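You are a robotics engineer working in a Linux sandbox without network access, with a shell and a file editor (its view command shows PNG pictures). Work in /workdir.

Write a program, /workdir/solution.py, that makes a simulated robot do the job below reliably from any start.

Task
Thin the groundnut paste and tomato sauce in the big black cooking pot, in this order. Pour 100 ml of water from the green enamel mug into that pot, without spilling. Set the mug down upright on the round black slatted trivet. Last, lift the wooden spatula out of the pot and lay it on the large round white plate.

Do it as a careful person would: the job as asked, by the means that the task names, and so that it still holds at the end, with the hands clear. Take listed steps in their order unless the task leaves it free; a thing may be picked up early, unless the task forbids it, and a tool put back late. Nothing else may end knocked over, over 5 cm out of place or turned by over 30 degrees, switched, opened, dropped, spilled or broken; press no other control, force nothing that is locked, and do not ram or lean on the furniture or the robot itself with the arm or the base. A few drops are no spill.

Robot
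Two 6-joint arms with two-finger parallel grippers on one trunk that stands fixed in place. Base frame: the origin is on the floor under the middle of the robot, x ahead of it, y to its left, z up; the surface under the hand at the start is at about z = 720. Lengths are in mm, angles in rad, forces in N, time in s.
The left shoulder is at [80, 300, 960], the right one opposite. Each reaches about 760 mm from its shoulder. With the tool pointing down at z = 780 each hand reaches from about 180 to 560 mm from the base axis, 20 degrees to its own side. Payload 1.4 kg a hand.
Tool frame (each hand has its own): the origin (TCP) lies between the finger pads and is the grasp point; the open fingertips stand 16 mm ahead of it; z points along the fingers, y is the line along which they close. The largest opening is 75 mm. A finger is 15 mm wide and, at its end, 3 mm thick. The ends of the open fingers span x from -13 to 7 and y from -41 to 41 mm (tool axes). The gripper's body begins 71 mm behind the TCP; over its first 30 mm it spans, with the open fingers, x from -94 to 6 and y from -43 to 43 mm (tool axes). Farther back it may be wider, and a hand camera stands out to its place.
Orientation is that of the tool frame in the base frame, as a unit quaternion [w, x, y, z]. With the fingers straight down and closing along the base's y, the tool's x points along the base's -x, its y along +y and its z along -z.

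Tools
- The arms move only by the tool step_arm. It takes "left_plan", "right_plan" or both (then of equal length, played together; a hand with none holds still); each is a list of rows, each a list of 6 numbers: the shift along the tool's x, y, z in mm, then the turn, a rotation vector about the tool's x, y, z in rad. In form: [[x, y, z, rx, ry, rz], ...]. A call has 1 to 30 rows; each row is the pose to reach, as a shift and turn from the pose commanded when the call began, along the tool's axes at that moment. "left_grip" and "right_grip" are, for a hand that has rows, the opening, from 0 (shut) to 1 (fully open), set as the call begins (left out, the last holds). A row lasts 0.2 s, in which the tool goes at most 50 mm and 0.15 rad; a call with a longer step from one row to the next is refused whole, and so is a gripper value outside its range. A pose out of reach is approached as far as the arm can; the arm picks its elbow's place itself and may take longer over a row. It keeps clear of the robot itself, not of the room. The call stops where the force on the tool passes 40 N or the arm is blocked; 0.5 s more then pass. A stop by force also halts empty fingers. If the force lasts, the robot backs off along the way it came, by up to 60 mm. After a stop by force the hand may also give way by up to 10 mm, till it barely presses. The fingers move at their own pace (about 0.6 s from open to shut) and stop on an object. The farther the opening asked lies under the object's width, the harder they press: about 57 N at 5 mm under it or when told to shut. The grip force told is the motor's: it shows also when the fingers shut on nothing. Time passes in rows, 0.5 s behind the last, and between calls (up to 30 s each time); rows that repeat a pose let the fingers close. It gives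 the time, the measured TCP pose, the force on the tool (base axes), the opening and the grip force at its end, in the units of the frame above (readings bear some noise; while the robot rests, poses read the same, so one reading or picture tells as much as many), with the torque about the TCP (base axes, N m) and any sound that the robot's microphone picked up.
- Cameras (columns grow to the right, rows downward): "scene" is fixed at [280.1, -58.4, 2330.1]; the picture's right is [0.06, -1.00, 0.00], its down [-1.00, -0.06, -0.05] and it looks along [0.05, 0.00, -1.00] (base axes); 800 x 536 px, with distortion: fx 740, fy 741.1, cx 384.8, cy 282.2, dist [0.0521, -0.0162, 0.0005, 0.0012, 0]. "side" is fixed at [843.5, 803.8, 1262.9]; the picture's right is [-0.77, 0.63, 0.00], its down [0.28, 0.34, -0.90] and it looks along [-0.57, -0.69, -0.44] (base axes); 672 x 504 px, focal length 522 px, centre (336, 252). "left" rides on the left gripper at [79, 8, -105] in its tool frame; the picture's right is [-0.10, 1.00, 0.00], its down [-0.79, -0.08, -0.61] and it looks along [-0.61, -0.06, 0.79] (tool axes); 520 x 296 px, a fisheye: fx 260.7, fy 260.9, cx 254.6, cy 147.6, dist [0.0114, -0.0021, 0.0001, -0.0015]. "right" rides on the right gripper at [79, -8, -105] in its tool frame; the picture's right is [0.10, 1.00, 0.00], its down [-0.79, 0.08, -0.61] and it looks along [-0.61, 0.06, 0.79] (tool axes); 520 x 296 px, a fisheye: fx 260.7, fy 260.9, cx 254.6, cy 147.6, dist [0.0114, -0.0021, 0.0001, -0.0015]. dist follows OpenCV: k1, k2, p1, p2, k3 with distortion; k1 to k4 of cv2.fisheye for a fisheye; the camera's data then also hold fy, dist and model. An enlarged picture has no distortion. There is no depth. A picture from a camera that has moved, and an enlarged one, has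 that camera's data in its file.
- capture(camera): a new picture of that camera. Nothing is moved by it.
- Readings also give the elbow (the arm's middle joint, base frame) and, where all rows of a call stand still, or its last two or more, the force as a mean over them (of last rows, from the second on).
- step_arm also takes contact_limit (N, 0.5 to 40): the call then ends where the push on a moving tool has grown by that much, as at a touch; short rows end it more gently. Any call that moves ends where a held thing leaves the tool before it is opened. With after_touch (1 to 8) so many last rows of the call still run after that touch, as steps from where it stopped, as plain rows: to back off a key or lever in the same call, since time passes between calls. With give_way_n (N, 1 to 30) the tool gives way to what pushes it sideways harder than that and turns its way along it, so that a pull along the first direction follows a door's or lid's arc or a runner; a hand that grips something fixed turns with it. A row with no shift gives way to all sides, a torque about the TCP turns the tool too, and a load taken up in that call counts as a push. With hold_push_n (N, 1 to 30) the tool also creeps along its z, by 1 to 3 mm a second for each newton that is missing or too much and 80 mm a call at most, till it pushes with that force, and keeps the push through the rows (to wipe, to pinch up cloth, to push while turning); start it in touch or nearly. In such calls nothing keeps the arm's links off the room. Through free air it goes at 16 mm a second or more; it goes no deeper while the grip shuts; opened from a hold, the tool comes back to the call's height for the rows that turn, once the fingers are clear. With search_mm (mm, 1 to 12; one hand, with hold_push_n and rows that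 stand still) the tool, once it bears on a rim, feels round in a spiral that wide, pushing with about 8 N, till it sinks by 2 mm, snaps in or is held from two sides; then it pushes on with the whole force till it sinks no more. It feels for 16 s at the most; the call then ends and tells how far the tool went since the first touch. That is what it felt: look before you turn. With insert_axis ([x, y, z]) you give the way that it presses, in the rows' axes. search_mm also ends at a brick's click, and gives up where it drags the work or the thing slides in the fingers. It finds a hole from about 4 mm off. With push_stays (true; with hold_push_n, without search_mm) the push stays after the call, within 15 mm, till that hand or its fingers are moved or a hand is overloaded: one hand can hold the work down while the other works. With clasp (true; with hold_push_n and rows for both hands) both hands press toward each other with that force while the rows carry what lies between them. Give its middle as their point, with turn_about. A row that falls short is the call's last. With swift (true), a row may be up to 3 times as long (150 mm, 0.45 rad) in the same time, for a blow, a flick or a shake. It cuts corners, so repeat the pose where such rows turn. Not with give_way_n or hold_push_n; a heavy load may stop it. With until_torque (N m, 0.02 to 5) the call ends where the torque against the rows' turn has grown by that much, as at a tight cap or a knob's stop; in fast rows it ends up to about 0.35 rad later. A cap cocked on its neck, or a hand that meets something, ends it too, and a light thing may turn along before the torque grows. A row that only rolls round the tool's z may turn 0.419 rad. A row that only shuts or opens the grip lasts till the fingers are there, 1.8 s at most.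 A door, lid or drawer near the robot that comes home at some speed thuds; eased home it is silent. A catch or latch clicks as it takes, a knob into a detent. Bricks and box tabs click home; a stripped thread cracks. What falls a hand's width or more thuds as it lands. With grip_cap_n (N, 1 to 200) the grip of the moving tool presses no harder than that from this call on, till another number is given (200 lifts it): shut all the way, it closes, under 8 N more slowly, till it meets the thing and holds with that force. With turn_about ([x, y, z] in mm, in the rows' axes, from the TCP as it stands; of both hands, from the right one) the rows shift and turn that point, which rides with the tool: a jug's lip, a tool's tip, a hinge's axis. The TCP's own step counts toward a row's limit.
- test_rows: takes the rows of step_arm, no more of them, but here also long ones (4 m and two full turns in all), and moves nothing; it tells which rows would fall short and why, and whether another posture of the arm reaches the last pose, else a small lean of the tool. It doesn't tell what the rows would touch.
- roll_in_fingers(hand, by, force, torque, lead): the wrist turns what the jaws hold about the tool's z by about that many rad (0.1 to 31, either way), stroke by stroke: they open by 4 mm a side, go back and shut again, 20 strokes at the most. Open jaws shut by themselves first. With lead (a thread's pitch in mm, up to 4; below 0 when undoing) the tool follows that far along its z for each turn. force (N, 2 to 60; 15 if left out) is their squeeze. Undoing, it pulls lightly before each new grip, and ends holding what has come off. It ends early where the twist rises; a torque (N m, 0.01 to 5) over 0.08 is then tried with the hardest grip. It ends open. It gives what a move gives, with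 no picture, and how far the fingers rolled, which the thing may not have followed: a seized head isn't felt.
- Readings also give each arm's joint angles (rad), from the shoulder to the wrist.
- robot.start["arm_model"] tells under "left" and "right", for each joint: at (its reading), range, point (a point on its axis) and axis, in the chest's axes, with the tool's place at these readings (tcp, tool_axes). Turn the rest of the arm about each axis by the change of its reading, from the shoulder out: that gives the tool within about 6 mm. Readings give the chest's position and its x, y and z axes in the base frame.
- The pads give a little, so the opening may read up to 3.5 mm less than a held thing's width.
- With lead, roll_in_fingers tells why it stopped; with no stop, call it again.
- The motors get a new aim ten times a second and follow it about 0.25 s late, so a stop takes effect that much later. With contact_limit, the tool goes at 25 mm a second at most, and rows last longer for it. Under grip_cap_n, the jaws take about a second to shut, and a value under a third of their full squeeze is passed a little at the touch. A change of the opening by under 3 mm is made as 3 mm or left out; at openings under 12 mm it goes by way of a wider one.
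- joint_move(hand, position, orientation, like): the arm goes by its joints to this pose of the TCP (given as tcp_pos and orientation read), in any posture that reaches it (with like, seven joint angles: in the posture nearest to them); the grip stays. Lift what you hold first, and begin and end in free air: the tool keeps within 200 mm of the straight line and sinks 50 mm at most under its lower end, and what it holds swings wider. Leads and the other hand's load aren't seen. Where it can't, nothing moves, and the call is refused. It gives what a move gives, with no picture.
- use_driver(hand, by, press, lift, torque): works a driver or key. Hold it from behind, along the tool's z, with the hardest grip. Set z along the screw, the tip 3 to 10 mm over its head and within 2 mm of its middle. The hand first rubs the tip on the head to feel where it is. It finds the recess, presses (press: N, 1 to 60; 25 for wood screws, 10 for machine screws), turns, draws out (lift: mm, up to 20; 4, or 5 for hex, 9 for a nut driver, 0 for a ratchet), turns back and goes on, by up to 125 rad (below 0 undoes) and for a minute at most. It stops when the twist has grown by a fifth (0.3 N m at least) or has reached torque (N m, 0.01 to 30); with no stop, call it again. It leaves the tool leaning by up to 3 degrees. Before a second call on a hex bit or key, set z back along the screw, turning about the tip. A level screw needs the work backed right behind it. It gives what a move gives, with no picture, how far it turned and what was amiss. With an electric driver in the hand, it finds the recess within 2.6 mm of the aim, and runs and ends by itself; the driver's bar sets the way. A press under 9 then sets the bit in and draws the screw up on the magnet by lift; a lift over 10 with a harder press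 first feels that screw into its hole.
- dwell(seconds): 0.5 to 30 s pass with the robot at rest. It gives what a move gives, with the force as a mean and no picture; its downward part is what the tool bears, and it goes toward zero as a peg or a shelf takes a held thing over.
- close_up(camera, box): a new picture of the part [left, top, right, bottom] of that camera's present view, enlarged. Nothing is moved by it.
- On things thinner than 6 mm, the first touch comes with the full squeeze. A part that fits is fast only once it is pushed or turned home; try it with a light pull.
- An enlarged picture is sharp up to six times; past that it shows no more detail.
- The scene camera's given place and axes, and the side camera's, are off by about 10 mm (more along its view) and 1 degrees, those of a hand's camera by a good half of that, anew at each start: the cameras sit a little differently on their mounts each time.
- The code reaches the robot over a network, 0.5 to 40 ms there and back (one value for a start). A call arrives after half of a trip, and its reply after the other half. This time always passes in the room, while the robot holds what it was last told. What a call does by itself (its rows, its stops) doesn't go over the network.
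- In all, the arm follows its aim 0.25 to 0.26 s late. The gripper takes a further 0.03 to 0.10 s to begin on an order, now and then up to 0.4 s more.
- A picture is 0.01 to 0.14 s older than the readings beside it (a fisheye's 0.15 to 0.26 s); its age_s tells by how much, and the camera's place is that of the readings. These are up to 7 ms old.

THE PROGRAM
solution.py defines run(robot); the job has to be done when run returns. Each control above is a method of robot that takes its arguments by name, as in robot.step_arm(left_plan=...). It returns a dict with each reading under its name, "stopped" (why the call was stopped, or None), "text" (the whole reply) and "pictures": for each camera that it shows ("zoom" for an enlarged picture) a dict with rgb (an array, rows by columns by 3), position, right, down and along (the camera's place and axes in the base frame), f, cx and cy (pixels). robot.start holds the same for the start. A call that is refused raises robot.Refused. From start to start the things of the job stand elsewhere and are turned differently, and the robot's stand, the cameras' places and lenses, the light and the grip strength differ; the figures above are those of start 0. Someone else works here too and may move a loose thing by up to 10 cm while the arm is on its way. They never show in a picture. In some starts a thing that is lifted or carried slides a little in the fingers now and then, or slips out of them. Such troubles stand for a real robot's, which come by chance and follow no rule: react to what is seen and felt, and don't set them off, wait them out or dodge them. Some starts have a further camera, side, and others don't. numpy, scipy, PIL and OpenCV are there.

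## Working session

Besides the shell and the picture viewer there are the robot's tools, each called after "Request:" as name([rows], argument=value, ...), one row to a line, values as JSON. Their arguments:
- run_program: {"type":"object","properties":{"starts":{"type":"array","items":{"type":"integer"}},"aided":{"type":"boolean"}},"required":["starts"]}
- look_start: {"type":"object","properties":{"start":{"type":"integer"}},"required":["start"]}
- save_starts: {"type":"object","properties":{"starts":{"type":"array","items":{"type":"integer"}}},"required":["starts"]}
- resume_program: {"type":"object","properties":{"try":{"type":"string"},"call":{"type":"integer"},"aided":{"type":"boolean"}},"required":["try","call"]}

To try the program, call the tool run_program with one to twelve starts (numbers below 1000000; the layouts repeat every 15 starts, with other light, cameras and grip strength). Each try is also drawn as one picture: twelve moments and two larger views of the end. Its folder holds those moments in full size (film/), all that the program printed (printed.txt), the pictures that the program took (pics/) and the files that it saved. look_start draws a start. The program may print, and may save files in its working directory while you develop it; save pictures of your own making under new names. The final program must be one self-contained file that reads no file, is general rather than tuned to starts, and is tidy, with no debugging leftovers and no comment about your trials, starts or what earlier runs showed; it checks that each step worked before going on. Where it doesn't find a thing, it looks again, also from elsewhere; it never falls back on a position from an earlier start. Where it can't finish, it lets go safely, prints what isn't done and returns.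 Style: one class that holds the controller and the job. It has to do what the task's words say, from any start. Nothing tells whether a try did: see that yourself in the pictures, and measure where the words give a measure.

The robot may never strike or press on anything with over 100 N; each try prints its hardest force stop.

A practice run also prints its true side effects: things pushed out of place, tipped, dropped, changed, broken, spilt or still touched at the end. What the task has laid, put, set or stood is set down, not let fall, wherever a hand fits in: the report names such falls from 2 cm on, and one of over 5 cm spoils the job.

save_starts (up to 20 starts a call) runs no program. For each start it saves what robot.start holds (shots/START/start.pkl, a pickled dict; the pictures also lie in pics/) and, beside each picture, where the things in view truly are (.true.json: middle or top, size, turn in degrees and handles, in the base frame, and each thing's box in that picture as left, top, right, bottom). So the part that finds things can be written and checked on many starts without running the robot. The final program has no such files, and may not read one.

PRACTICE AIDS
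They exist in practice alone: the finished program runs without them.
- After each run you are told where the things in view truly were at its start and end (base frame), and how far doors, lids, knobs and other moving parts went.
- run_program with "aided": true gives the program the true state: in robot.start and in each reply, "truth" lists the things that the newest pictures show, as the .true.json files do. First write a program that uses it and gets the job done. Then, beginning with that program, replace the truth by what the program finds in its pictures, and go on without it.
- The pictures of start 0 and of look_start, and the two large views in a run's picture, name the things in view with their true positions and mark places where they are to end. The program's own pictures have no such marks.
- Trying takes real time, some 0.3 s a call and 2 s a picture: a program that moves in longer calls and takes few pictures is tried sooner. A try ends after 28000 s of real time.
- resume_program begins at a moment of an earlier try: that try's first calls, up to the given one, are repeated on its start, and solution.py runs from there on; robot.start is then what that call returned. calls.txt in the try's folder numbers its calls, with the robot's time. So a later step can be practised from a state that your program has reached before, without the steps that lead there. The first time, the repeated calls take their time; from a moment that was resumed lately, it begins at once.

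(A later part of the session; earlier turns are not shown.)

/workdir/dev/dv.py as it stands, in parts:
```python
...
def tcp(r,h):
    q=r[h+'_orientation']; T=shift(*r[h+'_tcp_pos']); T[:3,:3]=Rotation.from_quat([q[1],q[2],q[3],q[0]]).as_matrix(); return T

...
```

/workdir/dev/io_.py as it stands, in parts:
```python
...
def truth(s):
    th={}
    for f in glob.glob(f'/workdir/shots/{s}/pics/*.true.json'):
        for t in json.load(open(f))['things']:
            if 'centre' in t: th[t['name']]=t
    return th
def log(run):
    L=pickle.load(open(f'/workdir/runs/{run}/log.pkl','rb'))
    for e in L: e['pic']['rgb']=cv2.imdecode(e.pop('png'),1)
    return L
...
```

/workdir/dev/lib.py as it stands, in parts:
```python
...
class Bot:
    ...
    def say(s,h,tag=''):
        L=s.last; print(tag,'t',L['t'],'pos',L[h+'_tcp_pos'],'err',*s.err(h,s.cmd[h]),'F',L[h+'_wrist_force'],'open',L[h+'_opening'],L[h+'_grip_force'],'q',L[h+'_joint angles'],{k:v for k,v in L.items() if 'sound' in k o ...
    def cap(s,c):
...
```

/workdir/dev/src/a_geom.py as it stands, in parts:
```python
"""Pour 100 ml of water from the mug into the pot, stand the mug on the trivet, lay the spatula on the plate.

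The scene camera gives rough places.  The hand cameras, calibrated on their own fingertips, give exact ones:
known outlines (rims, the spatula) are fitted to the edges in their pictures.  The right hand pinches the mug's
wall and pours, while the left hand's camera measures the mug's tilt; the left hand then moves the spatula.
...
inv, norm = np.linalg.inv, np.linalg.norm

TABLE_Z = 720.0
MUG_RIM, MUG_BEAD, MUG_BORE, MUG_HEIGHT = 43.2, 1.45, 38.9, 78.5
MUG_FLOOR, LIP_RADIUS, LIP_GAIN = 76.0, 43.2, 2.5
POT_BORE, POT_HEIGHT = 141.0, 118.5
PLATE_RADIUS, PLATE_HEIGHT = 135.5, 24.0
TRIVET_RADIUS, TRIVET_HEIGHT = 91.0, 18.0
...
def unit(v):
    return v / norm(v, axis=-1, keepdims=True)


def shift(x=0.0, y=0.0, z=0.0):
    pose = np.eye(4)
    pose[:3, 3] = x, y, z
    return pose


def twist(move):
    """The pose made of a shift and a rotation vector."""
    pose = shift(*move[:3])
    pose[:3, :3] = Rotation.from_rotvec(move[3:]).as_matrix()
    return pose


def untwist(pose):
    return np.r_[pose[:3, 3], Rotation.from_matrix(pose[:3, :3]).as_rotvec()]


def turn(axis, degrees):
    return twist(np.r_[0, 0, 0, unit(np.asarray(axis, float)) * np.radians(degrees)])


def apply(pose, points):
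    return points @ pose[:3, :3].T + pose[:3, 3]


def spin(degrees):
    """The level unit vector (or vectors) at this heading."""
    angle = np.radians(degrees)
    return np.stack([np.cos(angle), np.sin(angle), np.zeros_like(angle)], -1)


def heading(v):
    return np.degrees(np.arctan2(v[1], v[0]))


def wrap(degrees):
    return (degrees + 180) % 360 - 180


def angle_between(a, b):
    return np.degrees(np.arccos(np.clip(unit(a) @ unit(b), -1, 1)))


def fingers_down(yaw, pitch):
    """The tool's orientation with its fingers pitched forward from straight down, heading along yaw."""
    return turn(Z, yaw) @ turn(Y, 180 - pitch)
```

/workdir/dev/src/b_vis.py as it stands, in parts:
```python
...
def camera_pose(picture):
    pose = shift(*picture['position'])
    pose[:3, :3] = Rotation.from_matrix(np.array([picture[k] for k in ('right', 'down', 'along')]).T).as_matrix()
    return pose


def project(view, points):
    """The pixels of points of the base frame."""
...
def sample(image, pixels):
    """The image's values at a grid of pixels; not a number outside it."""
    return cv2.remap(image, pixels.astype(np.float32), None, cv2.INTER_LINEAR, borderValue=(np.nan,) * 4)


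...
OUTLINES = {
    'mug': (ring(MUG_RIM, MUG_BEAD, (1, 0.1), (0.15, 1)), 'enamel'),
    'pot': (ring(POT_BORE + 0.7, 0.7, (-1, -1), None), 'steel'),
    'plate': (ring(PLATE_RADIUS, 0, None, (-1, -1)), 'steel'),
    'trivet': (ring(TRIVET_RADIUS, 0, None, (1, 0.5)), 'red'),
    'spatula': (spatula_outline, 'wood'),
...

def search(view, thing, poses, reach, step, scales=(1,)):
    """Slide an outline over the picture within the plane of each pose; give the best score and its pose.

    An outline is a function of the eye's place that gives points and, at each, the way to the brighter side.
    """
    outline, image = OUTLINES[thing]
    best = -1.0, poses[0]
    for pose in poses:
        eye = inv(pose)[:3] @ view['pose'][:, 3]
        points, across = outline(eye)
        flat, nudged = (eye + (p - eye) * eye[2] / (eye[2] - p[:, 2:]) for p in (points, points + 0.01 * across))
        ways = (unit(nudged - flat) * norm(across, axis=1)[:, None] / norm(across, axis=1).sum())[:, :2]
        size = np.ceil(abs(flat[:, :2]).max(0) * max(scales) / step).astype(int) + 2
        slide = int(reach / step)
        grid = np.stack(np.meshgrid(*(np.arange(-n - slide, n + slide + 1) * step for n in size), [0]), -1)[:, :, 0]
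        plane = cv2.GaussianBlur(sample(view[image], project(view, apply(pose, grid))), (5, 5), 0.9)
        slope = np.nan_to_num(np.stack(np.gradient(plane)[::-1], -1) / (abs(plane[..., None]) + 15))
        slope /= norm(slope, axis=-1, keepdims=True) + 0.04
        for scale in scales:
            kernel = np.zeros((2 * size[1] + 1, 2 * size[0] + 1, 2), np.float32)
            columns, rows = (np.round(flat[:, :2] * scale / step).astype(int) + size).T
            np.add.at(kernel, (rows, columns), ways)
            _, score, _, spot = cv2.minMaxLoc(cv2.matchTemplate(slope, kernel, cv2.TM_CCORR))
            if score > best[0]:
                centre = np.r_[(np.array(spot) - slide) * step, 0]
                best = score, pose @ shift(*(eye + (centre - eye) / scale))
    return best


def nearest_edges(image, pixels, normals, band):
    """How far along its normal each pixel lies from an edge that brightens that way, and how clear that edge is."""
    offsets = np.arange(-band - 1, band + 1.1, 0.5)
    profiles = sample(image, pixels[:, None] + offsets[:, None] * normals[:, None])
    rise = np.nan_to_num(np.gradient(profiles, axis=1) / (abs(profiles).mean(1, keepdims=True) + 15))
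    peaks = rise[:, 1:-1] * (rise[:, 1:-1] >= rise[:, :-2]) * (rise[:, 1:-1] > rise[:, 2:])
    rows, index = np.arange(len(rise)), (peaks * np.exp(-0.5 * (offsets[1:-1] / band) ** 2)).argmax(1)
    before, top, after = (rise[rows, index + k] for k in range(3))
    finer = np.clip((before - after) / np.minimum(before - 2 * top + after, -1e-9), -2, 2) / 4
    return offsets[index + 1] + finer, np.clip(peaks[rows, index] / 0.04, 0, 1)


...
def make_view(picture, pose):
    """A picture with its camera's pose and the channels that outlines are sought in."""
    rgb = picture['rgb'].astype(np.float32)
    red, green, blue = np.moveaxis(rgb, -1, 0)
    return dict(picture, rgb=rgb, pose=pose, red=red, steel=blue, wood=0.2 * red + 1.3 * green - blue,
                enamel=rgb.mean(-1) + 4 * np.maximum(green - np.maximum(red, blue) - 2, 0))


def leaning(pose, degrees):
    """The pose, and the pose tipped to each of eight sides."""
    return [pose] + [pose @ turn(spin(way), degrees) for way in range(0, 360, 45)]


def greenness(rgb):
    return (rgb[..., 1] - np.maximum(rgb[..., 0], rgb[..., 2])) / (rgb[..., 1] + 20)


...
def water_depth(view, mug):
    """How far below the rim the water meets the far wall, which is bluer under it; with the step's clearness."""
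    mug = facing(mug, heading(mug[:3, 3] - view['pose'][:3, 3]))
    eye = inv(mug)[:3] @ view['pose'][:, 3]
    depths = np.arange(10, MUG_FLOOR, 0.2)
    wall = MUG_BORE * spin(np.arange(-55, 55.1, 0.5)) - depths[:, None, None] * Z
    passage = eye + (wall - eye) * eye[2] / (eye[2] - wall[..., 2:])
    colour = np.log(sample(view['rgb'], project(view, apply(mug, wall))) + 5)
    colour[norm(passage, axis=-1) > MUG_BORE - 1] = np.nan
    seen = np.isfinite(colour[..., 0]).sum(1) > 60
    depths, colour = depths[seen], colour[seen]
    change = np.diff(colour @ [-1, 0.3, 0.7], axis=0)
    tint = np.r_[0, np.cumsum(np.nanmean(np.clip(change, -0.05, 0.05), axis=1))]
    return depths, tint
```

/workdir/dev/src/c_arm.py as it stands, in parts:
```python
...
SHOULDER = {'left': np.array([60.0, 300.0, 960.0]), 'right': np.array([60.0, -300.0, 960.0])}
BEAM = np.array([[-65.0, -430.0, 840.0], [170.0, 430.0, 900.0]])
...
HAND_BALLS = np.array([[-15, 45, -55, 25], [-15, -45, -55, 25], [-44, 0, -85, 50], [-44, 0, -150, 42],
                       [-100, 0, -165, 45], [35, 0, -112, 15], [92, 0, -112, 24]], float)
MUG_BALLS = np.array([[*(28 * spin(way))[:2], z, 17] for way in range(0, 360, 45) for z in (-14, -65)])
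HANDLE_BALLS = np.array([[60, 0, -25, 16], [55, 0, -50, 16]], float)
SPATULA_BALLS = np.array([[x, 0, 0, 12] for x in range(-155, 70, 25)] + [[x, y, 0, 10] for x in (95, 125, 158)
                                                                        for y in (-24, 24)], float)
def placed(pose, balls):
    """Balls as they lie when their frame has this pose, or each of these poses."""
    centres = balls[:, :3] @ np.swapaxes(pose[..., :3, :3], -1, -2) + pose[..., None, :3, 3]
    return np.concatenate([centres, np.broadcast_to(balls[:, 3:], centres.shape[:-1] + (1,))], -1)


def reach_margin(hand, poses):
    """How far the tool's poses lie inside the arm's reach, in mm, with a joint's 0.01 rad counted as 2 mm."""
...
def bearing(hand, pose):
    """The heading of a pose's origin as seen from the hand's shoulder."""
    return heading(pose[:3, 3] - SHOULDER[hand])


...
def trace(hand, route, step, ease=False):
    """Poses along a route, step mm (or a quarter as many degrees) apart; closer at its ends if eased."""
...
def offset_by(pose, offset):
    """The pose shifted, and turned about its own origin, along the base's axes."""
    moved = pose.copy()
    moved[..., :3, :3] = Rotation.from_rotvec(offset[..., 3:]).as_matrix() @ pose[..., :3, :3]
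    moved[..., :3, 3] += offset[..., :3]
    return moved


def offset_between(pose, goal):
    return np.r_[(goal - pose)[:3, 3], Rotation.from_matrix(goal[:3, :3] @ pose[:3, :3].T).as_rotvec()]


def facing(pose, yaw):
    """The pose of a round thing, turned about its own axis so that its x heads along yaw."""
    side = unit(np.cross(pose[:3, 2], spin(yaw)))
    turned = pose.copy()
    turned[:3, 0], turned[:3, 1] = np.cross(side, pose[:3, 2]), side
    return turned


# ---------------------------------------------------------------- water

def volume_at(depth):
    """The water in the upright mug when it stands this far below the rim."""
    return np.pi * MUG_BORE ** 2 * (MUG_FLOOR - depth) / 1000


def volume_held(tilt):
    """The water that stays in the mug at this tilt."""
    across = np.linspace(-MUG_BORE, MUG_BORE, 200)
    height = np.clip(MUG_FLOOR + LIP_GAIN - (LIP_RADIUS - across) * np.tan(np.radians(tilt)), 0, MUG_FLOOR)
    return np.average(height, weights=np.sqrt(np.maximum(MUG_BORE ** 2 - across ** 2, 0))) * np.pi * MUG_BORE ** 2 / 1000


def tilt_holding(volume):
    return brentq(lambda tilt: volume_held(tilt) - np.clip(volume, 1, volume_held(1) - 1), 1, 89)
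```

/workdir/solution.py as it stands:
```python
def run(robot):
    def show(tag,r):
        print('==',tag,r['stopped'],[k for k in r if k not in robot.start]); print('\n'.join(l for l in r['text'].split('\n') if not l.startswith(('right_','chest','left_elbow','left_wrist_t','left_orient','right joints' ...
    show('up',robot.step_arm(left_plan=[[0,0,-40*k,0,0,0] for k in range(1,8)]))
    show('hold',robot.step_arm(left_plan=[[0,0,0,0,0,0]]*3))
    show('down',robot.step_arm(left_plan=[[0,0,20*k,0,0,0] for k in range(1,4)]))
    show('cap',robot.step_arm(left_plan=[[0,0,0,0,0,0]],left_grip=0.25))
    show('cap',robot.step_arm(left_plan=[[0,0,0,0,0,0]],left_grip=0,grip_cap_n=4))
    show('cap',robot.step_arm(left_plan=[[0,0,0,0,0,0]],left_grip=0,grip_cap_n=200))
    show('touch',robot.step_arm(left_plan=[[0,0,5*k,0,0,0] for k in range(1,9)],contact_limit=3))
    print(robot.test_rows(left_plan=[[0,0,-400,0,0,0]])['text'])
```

```bash
cd /workdir/dev; python - <<'E'
s=open('src/b_vis.py').read()
a=s.index("def search("); b=s.index("def nearest_edges")
s=s[:a]+'''def search(view, thing, poses, reach, step, scales=(1,), level=True):
    """Slide a thing's outline over the picture, from each of the poses; give the best score and its pose.

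    It slides level with the table, or else across the line of sight, and is also tried nearer and farther.
    """
    outline, image = OUTLINES[thing]
    best = -1.0, poses[0]
    for pose in poses:
        plane = pose.copy()
        plane[:3, 2] = Z if level else unit(view['pose'][:3, 3] - pose[:3, 3])
        if thing != 'spatula' and level:
            plane = pose
        plane = facing(plane, heading(pose[:, 0]))
        eye, local = inv(plane)[:3] @ view['pose'][:, 3], inv(plane) @ pose
        points, across = outline(inv(local)[:3] @ np.r_[eye, 1])
        flat, nudged = (eye + (p - eye) * eye[2] / (eye[2] - p[:, 2:])
                        for p in (apply(local, points), apply(local, points + 0.01 * across)))
        ways = (unit(nudged - flat) * norm(across, axis=1)[:, None] / norm(across, axis=1).sum())[:, :2]
        size = np.ceil(abs(flat[:, :2]).max(0) * max(scales) / step).astype(int) + 2
        slide = int(reach / step)
        grid = np.stack(np.meshgrid(*(np.arange(-n - slide, n + slide + 1) * step for n in size), [0]), -1)[:, :, 0]
        shades = cv2.GaussianBlur(sample(view[image], project(view, apply(plane, grid))), (5, 5), 0.9)
        slope = np.nan_to_num(np.stack(np.gradient(shades)[::-1], -1) / (abs(shades[..., None]) + 15))
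        slope /= norm(slope, axis=-1, keepdims=True) + 0.04
        for scale in scales:
            kernel = np.zeros((2 * size[1] + 1, 2 * size[0] + 1, 2), np.float32)
            columns, rows = (np.round(flat[:, :2] * scale / step).astype(int) + size).T
            np.add.at(kernel, (rows, columns), ways)
            _, score, _, spot = cv2.minMaxLoc(cv2.matchTemplate(slope, kernel, cv2.TM_CCORR))
            if score > best[0]:
                centre = np.r_[(np.array(spot) - slide) * step, 0]
                best = score, plane @ shift(*(eye + (centre - eye) / scale)) @ local
    return best


'''+s[b:]
s=s.replace("""        plane = pose.copy()
        plane[:3, 2] = Z if level else unit(view['pose'][:3, 3] - pose[:3, 3])
        if thing != 'spatula' and level:
            plane = pose
        plane = facing(plane, heading(pose[:, 0]))
""","""        plane = pose.copy()
        if not level:
            plane[:3, 2] = unit(view['pose'][:3, 3] - pose[:3, 3])
            plane = facing(plane, heading(plane[:, 2]) + 90)
""").replace("It slides level with the table, or else across the line of sight,","It slides in the thing's own plane if level, or else across the line of sight,")
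a=s.index("    return depths, tint")
s=s[:a]+'''    rise = gaussian_filter1d(tint, 2.5, order=1)
    lag = np.arange(len(tint))
    step = tint[np.minimum(lag + 5, lag[-1])] - tint[np.maximum(lag - 5, 0)]
    step[abs(depths - STAIN_DEPTH - 1.5) < 3] *= 0.3
    near = abs(lag - step.argmax()) <= 5
    return step.max(), depths[(rise * near).argmax()]
'''
open('src/b_vis.py','w').write(s)
s=open('src/a_geom.py').read()
s=s.replace("MUG_FLOOR, LIP_RADIUS, LIP_GAIN = 76.0, 43.2, 2.5","MUG_FLOOR, STAIN_DEPTH, LIP_RADIUS, LIP_GAIN = 76.0, 24.4, 43.2, 2.5").replace("TABLE_Z = 720.0","POUR_ML = 100.0\nTABLE_Z = 720.0")
open('src/a_geom.py','w').write(s)
s=open('src/c_arm.py').read()
a=s.index("def facing("); b=s.index("# ---------------------------------------------------------------- water")
f=s[a:b]; s=s[:a]+s[b:]; open('src/c_arm.py','w').write(s)
s=open('src/a_geom.py').read().rstrip()+"\n\n\n"+f.rstrip()+"\n"; open('src/a_geom.py','w').write(s)
E
cat > src/d_job.py <<'E'


# ---------------------------------------------------------------- the job

# The tool in the mug's frame (origin in the middle of the rim): it pinches the wall on the right.
PINCH = shift(0, -40.5, -11) @ turn(X, 9) @ fingers_down(0, 35)
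HEIGHTS = {'pot': POT_HEIGHT, 'plate': PLATE_HEIGHT, 'trivet': TRIVET_HEIGHT, 'mug': MUG_HEIGHT}
# For each thing: the step of its search, the bands of its fit, and the share of its outline that must be found.
SEEKING = {'pot': (3, (6, 3, 2), 0.5), 'plate': (3, (6, 3), 0.4), 'trivet': (2.5, (5, 3), 0.35),
           'mug': (1, (2, 1, 0.6), 0.45), 'spatula': (2, (4, 2, 1.5), 0.45)}


def around(point, radius):
    """The corners of a cube round a point."""
    return point + radius * np.array(list(itertools.product((-1, 1), repeat=3)))


def polar(hand, degrees, radius, z):
    """A level frame at this heading and distance from the hand's shoulder, with its x pointing outward."""
    return shift(*SHOULDER[hand][:2], z) @ turn(Z, degrees) @ shift(radius)


def distance(hand, pose):
    return norm(pose[:2, 3] - SHOULDER[hand][:2])


def laden(pose):
    """The command that holds the right hand at this pose under the mug's weight."""
    outward = spin(bearing('right', pose))
    return offset_by(pose, np.r_[8 * outward + 20 * Z, 0.06 * np.cross(outward, Z)])


def pouring(lip, spout, tilt):
    """The mug's pose when it is tipped over the frame lip, along that frame's x, by the side that heads to spout."""
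    return lip @ shift(z=25 + 82 * np.cos(np.radians(tilt))) @ turn(Y, tilt) @ shift(-MUG_RIM) @ turn(Z, -spout)


class Cook:
    """Controls both arms and does the job.  A step that goes wrong raises RuntimeError and is tried again."""

    def __init__(self, robot):
        self.robot, self.readings = robot, robot.start
        self.command = {hand: self.tool(hand) for hand in SHOULDER}
        self.mount, self.lens_fix = {}, {camera: np.eye(4) for camera in ('left', 'right', 'scene')}
        self.places, self.handle, self.holding = {}, 0.0, dict.fromkeys(SHOULDER)
        self.full = self.left_in_mug = None
        self.to_do = ['pour the water', 'set the mug on the trivet', 'lay the spatula on the plate']

    # ------------------------------------------------------------ moving

    def tool(self, hand):
        pose = shift(*self.readings[hand + '_tcp_pos'])
        pose[:3, :3] = Rotation.from_quat(np.roll(self.readings[hand + '_orientation'], -1)).as_matrix()
        return pose

    def play(self, hand, poses, **options):
        for first in range(0, len(poses), 30):
            part = poses[first:first + 30]
            rows = [untwist(inv(self.command[hand]) @ pose).tolist() for pose in part]
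            self.readings = self.robot.step_arm(**{hand + '_plan': rows}, **options)
            self.command[hand] = part[-1]
            if self.readings['stopped'] or 'out of reach' in self.readings['text']:
                self.command[hand] = self.tool(hand)
                raise RuntimeError(self.readings['stopped'] or f'the {hand} hand fell short of its aim')

    def move(self, hand, route, step=32):
        poses = list(trace(hand, [self.command[hand], *route], step, ease=True))
        self.play(hand, poses + poses[-1:])

    def steer(self, hand, goal, step=12):
        """Move by what is missing to the goal, so that the arm's sag and lag are made up for."""
        self.move(hand, [offset_by(self.command[hand], offset_between(self.tool(hand), goal))], step)

    def wait(self, hand, seconds):
        self.play(hand, [self.command[hand]] * int(np.ceil(seconds / 0.2)))

    def grip(self, hand, opening, force=200):
        self.play(hand, [self.command[hand]], **{hand + '_grip': opening / 75}, grip_cap_n=force)

    def check_hold(self, hand):
        thing = self.holding[hand]
        least, most = (2.5, 14) if thing == 'mug' else (14, 40)
        if not least < self.readings[hand + '_opening'] < most:
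            self.holding[hand] = None
            raise RuntimeError(f'the {thing} is not in the fingers')

    def lower(self, hand, most):
        """Go down in small steps till the hand stays behind; give how far it went."""
        start = self.tool(hand)[2, 3]
        lags = []
        for _ in range(int(most / 4)):
            self.play(hand, [shift(z=-2) @ self.command[hand], shift(z=-4) @ self.command[hand]])
            lags.append(self.tool(hand)[2, 3] - self.command[hand][2, 3])
            if len(lags) > 3 and lags[-1] - lags[-3] > 5:
                return start - self.tool(hand)[2, 3]
        raise RuntimeError(f'the {self.holding[hand]} did not come to rest')

    # ------------------------------------------------------------ planning

    def room(self, hand, poses, load=None, ignore=None):
        """The least room (mm) that the hand and its load have at these poses, within reach and off what is known."""
        balls = placed(poses, HAND_BALLS if load is None else np.r_[HAND_BALLS, load])
        centres = balls[..., :3]
        from_pot = centres - self.places['pot'][:3, 3]
        gaps = [norm(centres - np.clip(centres, *BEAM), axis=-1),
                np.hypot(norm(from_pot[..., :2], axis=-1) - POT_BORE - 4, np.maximum(from_pot[..., 2], 0)) - 5]
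        if ignore != 'spatula' and 'spatula' in self.places:
            spatula = placed(self.places['spatula'], SPATULA_BALLS)
            gaps.append((norm(centres[..., None, :] - spatula[:, :3], axis=-1) - spatula[:, 3]).min(-1))
        if hand == 'right' and load is not None:
            poses = np.array([laden(pose) for pose in poses])
        return min((np.min(gaps, 0) - balls[..., 3]).min(), reach_margin(hand, poses).min())

    def choose(self, hand, options, load=None, ignore=None, enough=28):
        """Of the options (cost, route, ...), the cheapest one, with want of room counted as a cost."""
        best, chosen = np.inf, None
        for option in sorted(options, key=lambda option: option[0]):
            if option[0] >= best:
                break
            route = option[1]
            room = self.room(hand, np.array(route), load, ignore)
            if len(route) > 1 and option[0] + 3 * (enough - room) < best:
                room = min(room, self.room(hand, trace(hand, route, 30), load, ignore))
            cost = option[0] + 3 * max(0, enough - room)
            if room > 0 and cost < best:
                best, chosen = cost, option
        if chosen is None:
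            raise RuntimeError(f'the {hand} hand finds no clear way')
        return chosen[1:]

    def ready(self, hand, degrees, z=985):
        return polar(hand, degrees, 285, z) @ fingers_down(0, 20)

    def travel(self, hand, goal):
        """Take the empty hand to a goal: straight if it is near, else drawn in toward the shoulder."""
        here = self.command[hand]
        start, end = bearing(hand, here), bearing(hand, goal)
        options = [(0, [here, goal])] if abs(end - start) < 25 else []
        for z in (985, 1020):
            inward = [self.ready(hand, start, z), self.ready(hand, end, z)]
            options += [(z - 980, [here, *inward, goal]), (z - 970, [here, shift(z=50) @ here, *inward, goal])]
        route, = self.choose(hand, options) if 'pot' in self.places else options[-4][1:]
        self.move(hand, route[1:])

    def park(self, hand):
        """Swing the hand out to its own side, clear of the table and of the scene camera's view."""
        goal = self.ready(hand, 65 if hand == 'left' else -65)
        if norm(untwist(inv(self.command[hand]) @ goal)) > 1:
            self.travel(hand, goal)

    # ------------------------------------------------------------ looking

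    def look(self, camera):
        picture = self.robot.capture(camera=camera)['pictures'][camera]
        return dict(make_view(picture, camera_pose(picture) @ self.lens_fix[camera]), camera=camera)

    def enlarge(self, view, points):
        """A new, enlarged picture of the part of a view that holds these points."""
        pixels, size = project(view, points), view['rgb'].shape[1::-1]
        low, high = np.clip(pixels.min(0), 0, size), np.clip(pixels.max(0), 0, size)
        if (high - low).min() < 16:
            return view
        box = [int(edge) for edge in (*low, *high)]
        picture = self.robot.close_up(camera=view['camera'], box=box)['pictures']['zoom']
        return dict(make_view(picture, view['pose']), camera=view['camera'])

    def tool_in(self, view):
        """Where the hand was when its camera took this view."""
        return view['pose'] @ inv(self.mount[view['camera']])

    def calibrate(self, hand):
        """Find how the hand's camera truly sits, from where it shows the open fingers."""
        for attempt in range(3):
            view = self.look(hand)
            tips = self.tool(hand)
            _, tips = search(view, 'fingers', [tips], 16, 0.5, np.arange(0.8, 1.25, 0.025), level=False)
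            share, tips = fit(view, 'fingers', tips, (2, 1, 0.6), (6, 6, 6, 0.5, 0.5, 0.5))
            if share > 0.6:
                self.mount[hand] = inv(tips) @ view['pose']
                self.lens_fix[hand] = inv(view['pose']) @ self.tool(hand) @ self.mount[hand]
                return
            self.move(hand, [self.ready(hand, 0.6 * bearing(hand, self.command[hand]))])
        raise RuntimeError(f'the {hand} camera does not show its fingers')

    def find(self, view, thing, guess, reach, level=True, poses=None):
        """The pose of a thing within reach of a guess, or None."""
        step, bands, least = SEEKING[thing]
        if view['camera'] == 'scene':
            _, pose = search(view, thing, poses or [guess], reach, step, (0.99, 1, 1.01))
            share, pose = fit(view, thing, pose, bands, (20, 20, 3, 0.5, 0.5, 6))
        else:
            if reach > 60:
                _, guess = search(view, thing, poses or [guess], reach, 1.5 * step, np.arange(0.9, 1.11, 0.025), level)
                poses, reach = None, 20
            _, pose = search(view, thing, poses or leaning(guess, 4), reach, step, np.arange(0.86, 1.15, 0.02), level)
            spread = (20, 20, 20, 2, 6, 6) if thing == 'spatula' else (20, 20, 20, 5, 5, 0.1)
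            share, pose = fit(view, thing, pose, bands, spread)
        return pose if share > least else None

    def survey(self, *things):
        """Park both hands and find these things with the scene camera."""
        for attempt in range(3):
            for hand in SHOULDER:
                self.park(hand)
                if attempt:
                    self.move(hand, [self.ready(hand, (55 + 15 * attempt) * np.sign(SHOULDER[hand][1]))])
            view = self.look('scene')
            missing = [thing for thing in things if not self.spot(view, thing)]
            if not missing:
                return view
        raise RuntimeError('cannot find the ' + ' or the '.join(missing))

    def spot(self, view, thing):
        """Find a thing anywhere before the robot in the scene camera's view, and note its place."""
        if thing == 'mug':
            pose = self.spot_mug(view)
        elif thing == 'spatula':
            pose = self.spot_spatula(view)
        else:
            side = {'pot': 0, 'plate': 250, 'trivet': -250}[thing]
            guess = shift(380, side, TABLE_Z + HEIGHTS[thing])
            if thing == 'pot' and 'pot' not in self.places:
                _, near = search(view, thing, [guess], 420, 3, np.arange(0.95, 1.051, 0.01))
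                _, near = fit(view, thing, near, (5, 3), (20, 20, 30, 0.1, 0.1, 0.1))
                self.lens_fix['scene'] = shift(z=(guess[2, 3] - near[2, 3]) / view['pose'][2, 2])
                view['pose'] = view['pose'] @ self.lens_fix['scene']
            pose = self.find(view, thing, guess, 420)
        if pose is not None:
            self.places[thing] = pose
        return pose is not None

    def spot_mug(self, view):
        """The mug is a rim of its size by a patch of green, with a green handle."""
        grid = np.stack(np.meshgrid(np.arange(220, 780, 3), np.arange(-680, 250, 3), [TABLE_Z + 60]), -1)[:, :, 0]
        green = np.nan_to_num(greenness(sample(view['rgb'], project(view, grid)))) > 0.05
        _, _, sizes, middles = cv2.connectedComponentsWithStats(green.astype(np.uint8))
        guesses = [shift(*grid[int(row), int(column), :2], TABLE_Z + MUG_HEIGHT)
                   for (column, row), size in zip(middles[1:], sizes[1:, cv2.CC_STAT_AREA]) if size > 5]
        rims = [search(view, 'mug', [guess], 80, 1.5) for guess in guesses]
        for _, guess in sorted(rims, key=lambda rim: -rim[0])[:3]:
            close = self.enlarge(view, around(guess[:3, 3], 90))
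            pose = self.find(close, 'mug', guess, 15)
            if pose is not None:
                share, self.handle = handle_heading(close, pose)
                if share > 0.3:
                    return pose

    def spot_spatula(self, view):
        """The spatula leans in the pot, or lies flat on the plate or the table."""
        leaning_in = shift(*self.places['pot'][:2, 3], TABLE_Z + 96)
        guesses = [search(view, 'spatula', [base @ turn(Z, yaw) @ turn(Y, slope) for yaw in range(0, 360, 4)], reach, 3)
                   for base, slope, reach in ((leaning_in, 34, 130), (shift(420, 200, TABLE_Z + 20), 0, 380))]
        guess = max(guesses, key=lambda guess: guess[0])[1]
        return self.find(view, 'spatula', guess, 10, poses=[guess @ turn(Z, yaw) for yaw in (-2, 0, 2)])

    # ------------------------------------------------------------ the mug

    def inspect_mug(self):
        """Look into the standing mug with the right hand's camera; note its place and give its water and the view."""
        for attempt in range(4):
            mug, options = self.places['mug'], []
            for pitch, slant, swing in itertools.product((15, 22, 30), (38, 44), (0, -15, 15, -30)):
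                eye = shift(*mug[:3, 3]) @ turn(Z, bearing('right', mug) + swing) @ turn(Y, -slant) @ shift(z=255)
                goal = fingers_down(heading(eye[:, 0]), pitch)
                goal[:3, 3] = eye[:3, 3] - goal[:3, :3] @ self.mount['right'][:3, 3]
                if pitch + 16 < slant:
                    options.append((pitch + slant + abs(swing + 10 * attempt), [goal]))
            self.travel('right', self.choose('right', options)[0][0])
            view = self.look('right')
            seen = self.find(view, 'mug', shift(*mug[:3, 3]), 120)
            if seen is None:
                self.survey('pot', 'spatula', 'mug')
                continue
            self.places['mug'] = seen
            close = self.enlarge(view, apply(seen, 56 * spin(np.arange(0, 360, 30))))
            share, seen = fit(close, 'mug', seen, (1.5, 1, 0.6), (10, 10, 10, 3, 3, 0.1))
            if share > 0.6 and angle_between(seen[:3, 2], view['pose'][:3, 3] - seen[:3, 3]) < 52:
                self.places['mug'] = seen
                clearness, depth = water_depth(close, seen)
                if clearness > 0.015:
                    return volume_at(depth), view
        raise RuntimeError('cannot see the water in the mug')

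    def plan_pinch(self):
        """The heading for the hand that keeps the fingers off the mug's handle and the hand off the spatula."""
        mug, options = self.places['mug'], []
        for swing in range(-60, 61, 4):
            yaw = bearing('right', mug) + swing
            tool = shift(*mug[:3, 3]) @ turn(Z, yaw) @ PINCH
            if not -36 < wrap(self.handle - yaw + 90) < 50:
                near_spout = max(0, 45 - abs(wrap(self.handle - yaw - 108)))
                options.append((abs(swing) + 1.5 * near_spout, [tool @ shift(z=-55), tool, shift(z=60) @ tool], yaw))
        return self.choose('right', options, enough=20)[1]

    def see_mug_near(self, guess, reach):
        """The mug as the right hand's camera shows it from close by, and the hand's pose at that moment."""
        view = self.look('right')
        poses = [guess @ turn(Y, pitch) @ turn(X, roll) for pitch in range(-12, 13, 4) for roll in (-5, 0, 5)]
        return self.find(view, 'mug', guess, reach, level=False, poses=poses), self.tool_in(view)

    def take_mug(self, yaw):
        self.grip('right', 42)
        mug = facing(self.places['mug'], yaw)
        self.move('right', [mug @ PINCH @ shift(z=-100), mug @ PINCH @ shift(z=-55)], 20)
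        for back, near in ((55, (6, 4, 8)), (0, (3.5, 2, 3))):
            if not back:
                self.steer('right', mug @ PINCH @ shift(z=-3), 8)
            for attempt in range(4):
                seen, tool = self.see_mug_near(mug, 25)
                if seen is None:
                    if not back:
                        self.move('right', [self.command['right'] @ shift(z=-55)], 12)
                    raise RuntimeError('the mug is no longer where it was')
                mug = facing(seen, yaw)
                goal = mug @ PINCH @ shift(z=-back)
                if (abs(untwist(inv(tool) @ goal)[:3]) < near).all() or attempt == 3:
                    break
                self.steer('right', goal, 8)
        self.places['mug'] = mug
        self.grip('right', 19)
        for force in (4, 12, 200):
            self.grip('right', 0, force)
        self.holding['right'] = 'mug'
        self.check_hold('right')
        self.move('right', [shift(z=25) @ laden(self.command['right'])], 8)
        self.check_hold('right')

    def feel_pinch(self, pinch):
        """The tool's pose in the held mug's frame, as the hand's camera shows it."""
        seen, tool = self.see_mug_near(self.tool('right') @ inv(pinch), 14)
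        if seen is None:
            return pinch
        mug = tool @ inv(pinch)
        axis = np.cross(mug[:3, 2], seen[:3, 2])
        return inv(offset_by(mug, np.r_[(seen - mug)[:3, 3], axis])) @ tool

    @staticmethod
    def mug_load(pinch, handle):
        return placed(inv(pinch), np.r_[MUG_BALLS, placed(turn(Z, handle), HANDLE_BALLS)])

    # ------------------------------------------------------------ pouring

    def plan_pour(self, pinch, handle, tilts):
        """Where to hold the lip and which side to pour from, so that the stream and the drips stay in the pot."""
        pot, options = shift(*self.places['pot'][:3, 3]), []
        spatula = placed(self.places['spatula'], SPATULA_BALLS)
        for swing, ahead, aside in itertools.product((85, 100, 115, 130), (0, 15, 30), range(-60, 61, 20)):
            lip = pot @ turn(Z, bearing('right', pot) + swing) @ shift(ahead, aside)
            wet = apply(lip, np.outer((-80, 0, 25, 50), X))
            inside = POT_BORE - norm(wet - pot[:3, 3], axis=1).max()
            off_spatula = norm(wet[1:, None, :2] - spatula[:, :2], axis=-1) - spatula[:, 3]
            splash = np.maximum(25 - off_spatula, 0) * np.clip((spatula[:, 2] - TABLE_Z - 30) / 60, 0.2, 1)
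            cost = 2 * max(0, 55 - inside) + splash.max() + 0.05 * abs(swing - 100)
            for spout in (80, 92, 105, 120, 135):
                near_handle = max(0, 45 - abs(wrap(handle - spout)))
                options.append((cost + 0.1 * abs(spout - 105) + 1.5 * near_handle,
                                [pouring(lip, spout, tilt) @ pinch for tilt in tilts], lip, spout))
        return self.choose('right', options, self.mug_load(pinch, handle), enough=22)[1:]

    def watch_pot(self, pinch, handle, tilts):
        """Set the left hand's camera beside the pot and plan the pour; give the plan and the pot as it sees it."""
        for attempt in range(4):
            lip, spout = self.plan_pour(pinch, handle, tilts)
            options = []
            for aside, far in itertools.product((45, 35, 55), (360, 320)):
                eye = lip @ shift(-25) @ turn(Z, -aside) @ shift(far, 0, 165)
                goal = fingers_down(heading(lip[:, 0]) - aside - 135, 60) @ turn(Z, 30)
                goal[:3, 3] = eye[:3, 3] - goal[:3, :3] @ self.mount['left'][:3, 3]
                options.append((abs(aside - 45) + (360 - far) / 5, [goal]))
            goal = self.choose('left', options)[0][0]
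            away = untwist(inv(self.command['left']) @ goal)
            if norm(away[:3]) > 50 or norm(away[3:]) > 0.2:
                self.travel('left', goal)
                self.grip('left', 0)
            before = shift(*self.places['pot'][:3, 3])
            pot = self.find(self.look('left'), 'pot', before, 130)
            if pot is None:
                self.park('left')
                view = self.look('scene')
                self.spot(view, 'pot') and self.spot(view, 'spatula')
                continue
            moved = shift(*(pot - before)[:2, 3])
            self.places['pot'], self.places['spatula'] = moved @ before, moved @ self.places['spatula']
            if norm(moved[:2, 3]) < 20:
                return moved @ lip, spout, pot
        raise RuntimeError('cannot get a steady view of the pot')

    def see_tipped_mug(self, pot, guess, reach):
        """The pot and the held mug, the latter with the left camera's error taken out by the pot's level rim."""
        for attempt in range(2):
            view = self.look('left')
            share, pot = fit(view, 'pot', pot, (5, 3, 2), (10, 10, 10, 2, 2, 0.1))
            if share < 0.5:
                raise RuntimeError('the pot is no longer where it was')
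            to_true = shift(*self.places['pot'][:3, 3]) @ inv(facing(pot, 0))
            near = inv(to_true) @ guess
            close = self.enlarge(view, around(near[:3, 3], 38 + reach))
            seen = self.find(close, 'mug', near, reach, level=False, poses=leaning(near, 4) + leaning(near, 9)[1:])
            if seen is not None:
                return pot, to_true @ seen
            reach += 20
        raise RuntimeError('cannot see the mug over the pot')

    def pour(self, yaw):
        """Tip the mug over the pot till it holds what is to stay in it."""
        handle = wrap(self.handle - yaw)
        last = tilt_holding(self.full - POUR_ML)
        first = min(30, tilt_holding(self.left_in_mug) - 15)
        tilts = np.linspace(first, last + 3, 4)
        self.watch_pot(PINCH, handle, tilts)
        self.take_mug(yaw)
        pinch = self.feel_pinch(PINCH)
        lip, spout, pot = self.watch_pot(pinch, handle, tilts)
        start, entry = self.tool('right'), shift(z=12) @ pouring(lip, spout, first) @ pinch
        mug, options = self.places['mug'], []
        for z, inward, swing in itertools.product((960, 990, 1020), (0, 40, 80), (0, -8, 8)):
            raised = polar('right', bearing('right', mug) + swing, distance('right', mug) - inward, z) @ pinch
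            options.append(((z - 960) / 6 + inward / 8 + abs(swing), [start, raised, entry]))
        route, = self.choose('right', options, self.mug_load(pinch, handle))
        self.move('right', [laden(pose) for pose in route[1:]], 18)
        self.check_hold('right')

        def tip(tilt, to, nudge=np.zeros(3), step=4):
            turned = pouring(lip, spout, to) @ inv(pouring(lip, spout, tilt))
            self.move('right', [shift(*nudge) @ turned @ self.command['right']], step)
            self.check_hold('right')

        error, reach = np.eye(4), 45
        for _ in range(25):
            guess = self.tool('right') @ inv(pinch)
            pot, mug = self.see_tipped_mug(pot, guess @ error, reach)
            error, reach = inv(guess) @ mug, 14
            tilt = angle_between(mug[:3, 2], Z)
            lowest = facing(mug, heading(mug[:, 2])) @ shift(MUG_RIM)
            nudge = (pouring(lip, 0, tilt) @ shift(MUG_RIM) - lowest)[:3, 3]
            if tilt > last - 0.4:
                break
            if norm(nudge) > 14 and tilt < first + 8:
                tip(tilt, tilt, nudge, 10)
            else:
                by = np.clip(0.75 * (last - tilt), 0.7, 14)
                tip(tilt, tilt + by, nudge * (0.7 if by > 6 else 0))
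        self.wait('right', 4)
        pot, mug = self.see_tipped_mug(pot, self.tool('right') @ inv(pinch) @ error, reach)
        self.left_in_mug = min(self.left_in_mug, volume_held(max(tilt, angle_between(mug[:3, 2], Z))))
        tip(tilt, tilt - 20, 8 * Z, 14)
        self.wait('right', 1.5)
        tip(tilt - 20, first, 8 * Z, 14)
        self.wait('right', 1.5)
        return pinch

    # ------------------------------------------------------------ setting the mug down

    def set_mug_down(self, pinch, handle):
        """Carry the mug to the trivet, set it down and draw the hand back."""
        load = self.mug_load(pinch, handle)
        for attempt in range(3):
            self.spot(self.look('scene'), 'trivet')
            trivet, start, options = self.places['trivet'], self.tool('right'), []
            way, far = bearing('right', trivet), max(distance('right', trivet) - 115, 280)
            for swing, z in itertools.product((17, 10), (900, 935)):
                lookout = polar('right', way + swing, far, z) @ turn(Z, -swing) @ pinch
                lookout = offset_by(lookout, np.r_[0, 0, 0, np.radians(18) * spin(way + 90)])
                cost = 17 - swing + (z - 900) / 5
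                if bearing('right', start) - way < 25:
                    options.append((cost, [start, lookout]))
                    continue
                for part, radius, high in itertools.product((0.3, 0.55), (500, 440, 380), (965, 995, 1025)):
                    between = polar('right', bearing('right', start) * (1 - part) + (way + swing) * part, radius, high)
                    above = polar('right', way + swing, far, high)
                    options.append((cost + (high - 965) / 6, [start, between @ pinch, above @ pinch, lookout]))
            route, = self.choose('right', options, load)
            self.move('right', [laden(pose) for pose in route[1:]], 22)
            self.check_hold('right')
            trivet = self.find(self.look('right'), 'trivet', shift(*trivet[:3, 3]), 120)
            if trivet is not None:
                break
        else:
            raise RuntimeError('cannot see the trivet')
        self.places['trivet'] = trivet
        pinch, options = self.feel_pinch(pinch), []
        for swing, short in itertools.product((0, -15, 15, -30), (15, 0)):
            spot = facing(trivet, bearing('right', trivet)) @ shift(-short, 0, MUG_HEIGHT) @ turn(Z, swing)
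            options.append((abs(swing) + 15 - short, [shift(z=28) @ spot @ pinch, spot @ pinch], spot))
        (above, _), spot = self.choose('right', options, self.mug_load(pinch, handle), enough=15)
        self.move('right', [laden(shift(z=25) @ spot @ shift(-25) @ pinch)], 18)
        self.steer('right', above)
        self.check_hold('right')
        self.look('right')
        self.lower('right', 60)
        self.places['mug'], self.handle = spot, heading(spot[:, 0]) + handle
        self.release_mug()

    def release_mug(self):
        self.grip('right', 16)
        self.grip('right', 38)
        self.holding['right'] = None
        self.move('right', [self.tool('right') @ shift(z=-30), self.tool('right') @ shift(z=-90)], 14)

    def pour_and_stand(self):
        water, view = self.inspect_mug()
        if self.full is None:
            self.full = self.left_in_mug = water
            print(f'The mug holds {water:.0f} ml.')
        yaw = self.plan_pinch()
        handle = wrap(self.handle - yaw)
        pinch = self.pour(yaw)
        print(f'By the tilt, {self.full - self.left_in_mug:.1f} ml are poured.')
        self.set_mug_down(pinch, handle)
        water, view = self.inspect_mug()
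        print(f'By the level, {self.full - water:.1f} ml are poured.')
        trivet = self.find(view, 'trivet', self.places['mug'] @ shift(z=-MUG_HEIGHT), 70)
        print('off centre', trivet is not None and (inv(trivet) @ self.places['mug'])[:3, 3])
        del self.to_do[:2]

    # ------------------------------------------------------------ the spatula

    def see_spatula(self, guess, reach):
        """The spatula as the left hand's camera shows it, and the hand's pose at that moment."""
        view = self.look('left')
        poses = [guess @ turn(Z, yaw) @ turn(Y, slope) for yaw in range(-6, 7, 2) for slope in (-5, 0, 5)]
        return self.find(view, 'spatula', guess, reach, poses=poses), self.tool_in(view)

    def take_spatula(self):
        """Grip the handle near the spatula's middle; give the tool's pose in the spatula's frame."""
        spatula, options = self.places['spatula'], []
        for pitch, along in itertools.product((0, 8, 16, 24), (-5, 10)):
            hold = shift(along, 0, 3) @ fingers_down(0, pitch)
            options.append((abs(pitch - 8) / 2 + (along > 0), [spatula @ hold @ shift(z=-130), spatula @ hold], hold))
        (lookout, _), hold = self.choose('left', options, ignore='spatula', enough=20)
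        self.grip('left', 75)
        self.travel('left', lookout)
        for back, reach in ((50, 110), (0, 20)):
            spatula, _ = self.see_spatula(spatula, reach)
            if spatula is None:
                raise RuntimeError('the spatula is no longer where it was')
            if not back:
                self.grip('left', 56)
            self.steer('left', spatula @ hold @ shift(z=-back - 2))
        for attempt in range(3):
            seen, tool = self.see_spatula(spatula, 12)
            if seen is None or (abs(untwist(inv(tool) @ seen @ hold)[:3]) < (10, 3, 3.5)).all():
                break
            spatula = seen
            self.steer('left', spatula @ hold, 8)
        self.places['spatula'] = spatula
        self.grip('left', 0, 6)
        self.grip('left', 0)
        self.holding['left'] = 'spatula'
        self.check_hold('left')
        return inv(spatula) @ self.tool('left')

    def bare_heading(self, view):
        """The heading across the plate at which the spatula's ends, which jut out, have bare table under them."""
        ways = np.arange(0, 360, 2)
        grid = np.arange(148, 190, 4)[:, None, None] * spin(ways) + np.r_[self.places['plate'][:2, 3], TABLE_Z + 30]
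        colour = np.log(sample(view['rgb'], project(view, grid)) + 10)
        odd = np.nan_to_num(norm(colour - np.nanmedian(colour, axis=(0, 1)), axis=-1)) > 0.5
        clutter = gaussian_filter1d((odd & (grid[..., 0] > 300)).mean(0), 5, mode='wrap')
        return lambda yaw: np.interp([yaw, yaw + 180], ways, clutter, period=360).sum()

    def lay_spatula(self):
        """Lift the spatula out of the pot and lay it across the plate."""
        clutter = self.bare_heading(self.survey('pot', 'plate', 'spatula'))
        hold = self.take_spatula()
        spatula, plate = self.places['spatula'], shift(*self.places['plate'][:3, 3])
        load = placed(inv(hold), SPATULA_BALLS)
        yaw, slope = heading(spatula[:, 0]), -np.degrees(np.arcsin(spatula[2, 0]))
        lifted = shift(z=45) @ spatula
        options = []
        for way, z, still, inward in itertools.product(range(-60, 101, 10), (885, 910), (0, 0.35), (0, 40, 80)):
            out = polar('left', bearing('left', spatula), distance('left', spatula) - inward, z + 150 * still * (slope > 15))
            out = shift(*out[:3, 3]) @ turn(Z, yaw + 0.3 * wrap(way - yaw)) @ turn(Y, still * slope)
            over = shift(z=z - plate[2, 3]) @ plate @ turn(Z, way)
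            route = [pose @ hold for pose in (lifted, out, over, plate @ turn(Z, way) @ shift(z=60))]
            options.append((100 * clutter(way) + abs(wrap(way - yaw)) / 5 + (z - 885) / 5 + inward / 20 + 5 * still, route, way))
        route, way = self.choose('left', options, load, ignore='spatula', enough=22)
        self.move('left', route[:1], 10)
        self.check_hold('left')
        self.move('left', route[1:3], 20)
        self.check_hold('left')
        view = self.look('left')
        plate = self.find(view, 'plate', plate, 120)
        if plate is None:
            raise RuntimeError('cannot see the plate')
        seen, tool = self.see_spatula(self.tool('left') @ inv(hold), 15)
        if seen is not None:
            hold = inv(seen) @ tool
        self.places['plate'] = plate
        spot = facing(plate, way) @ shift(z=5)
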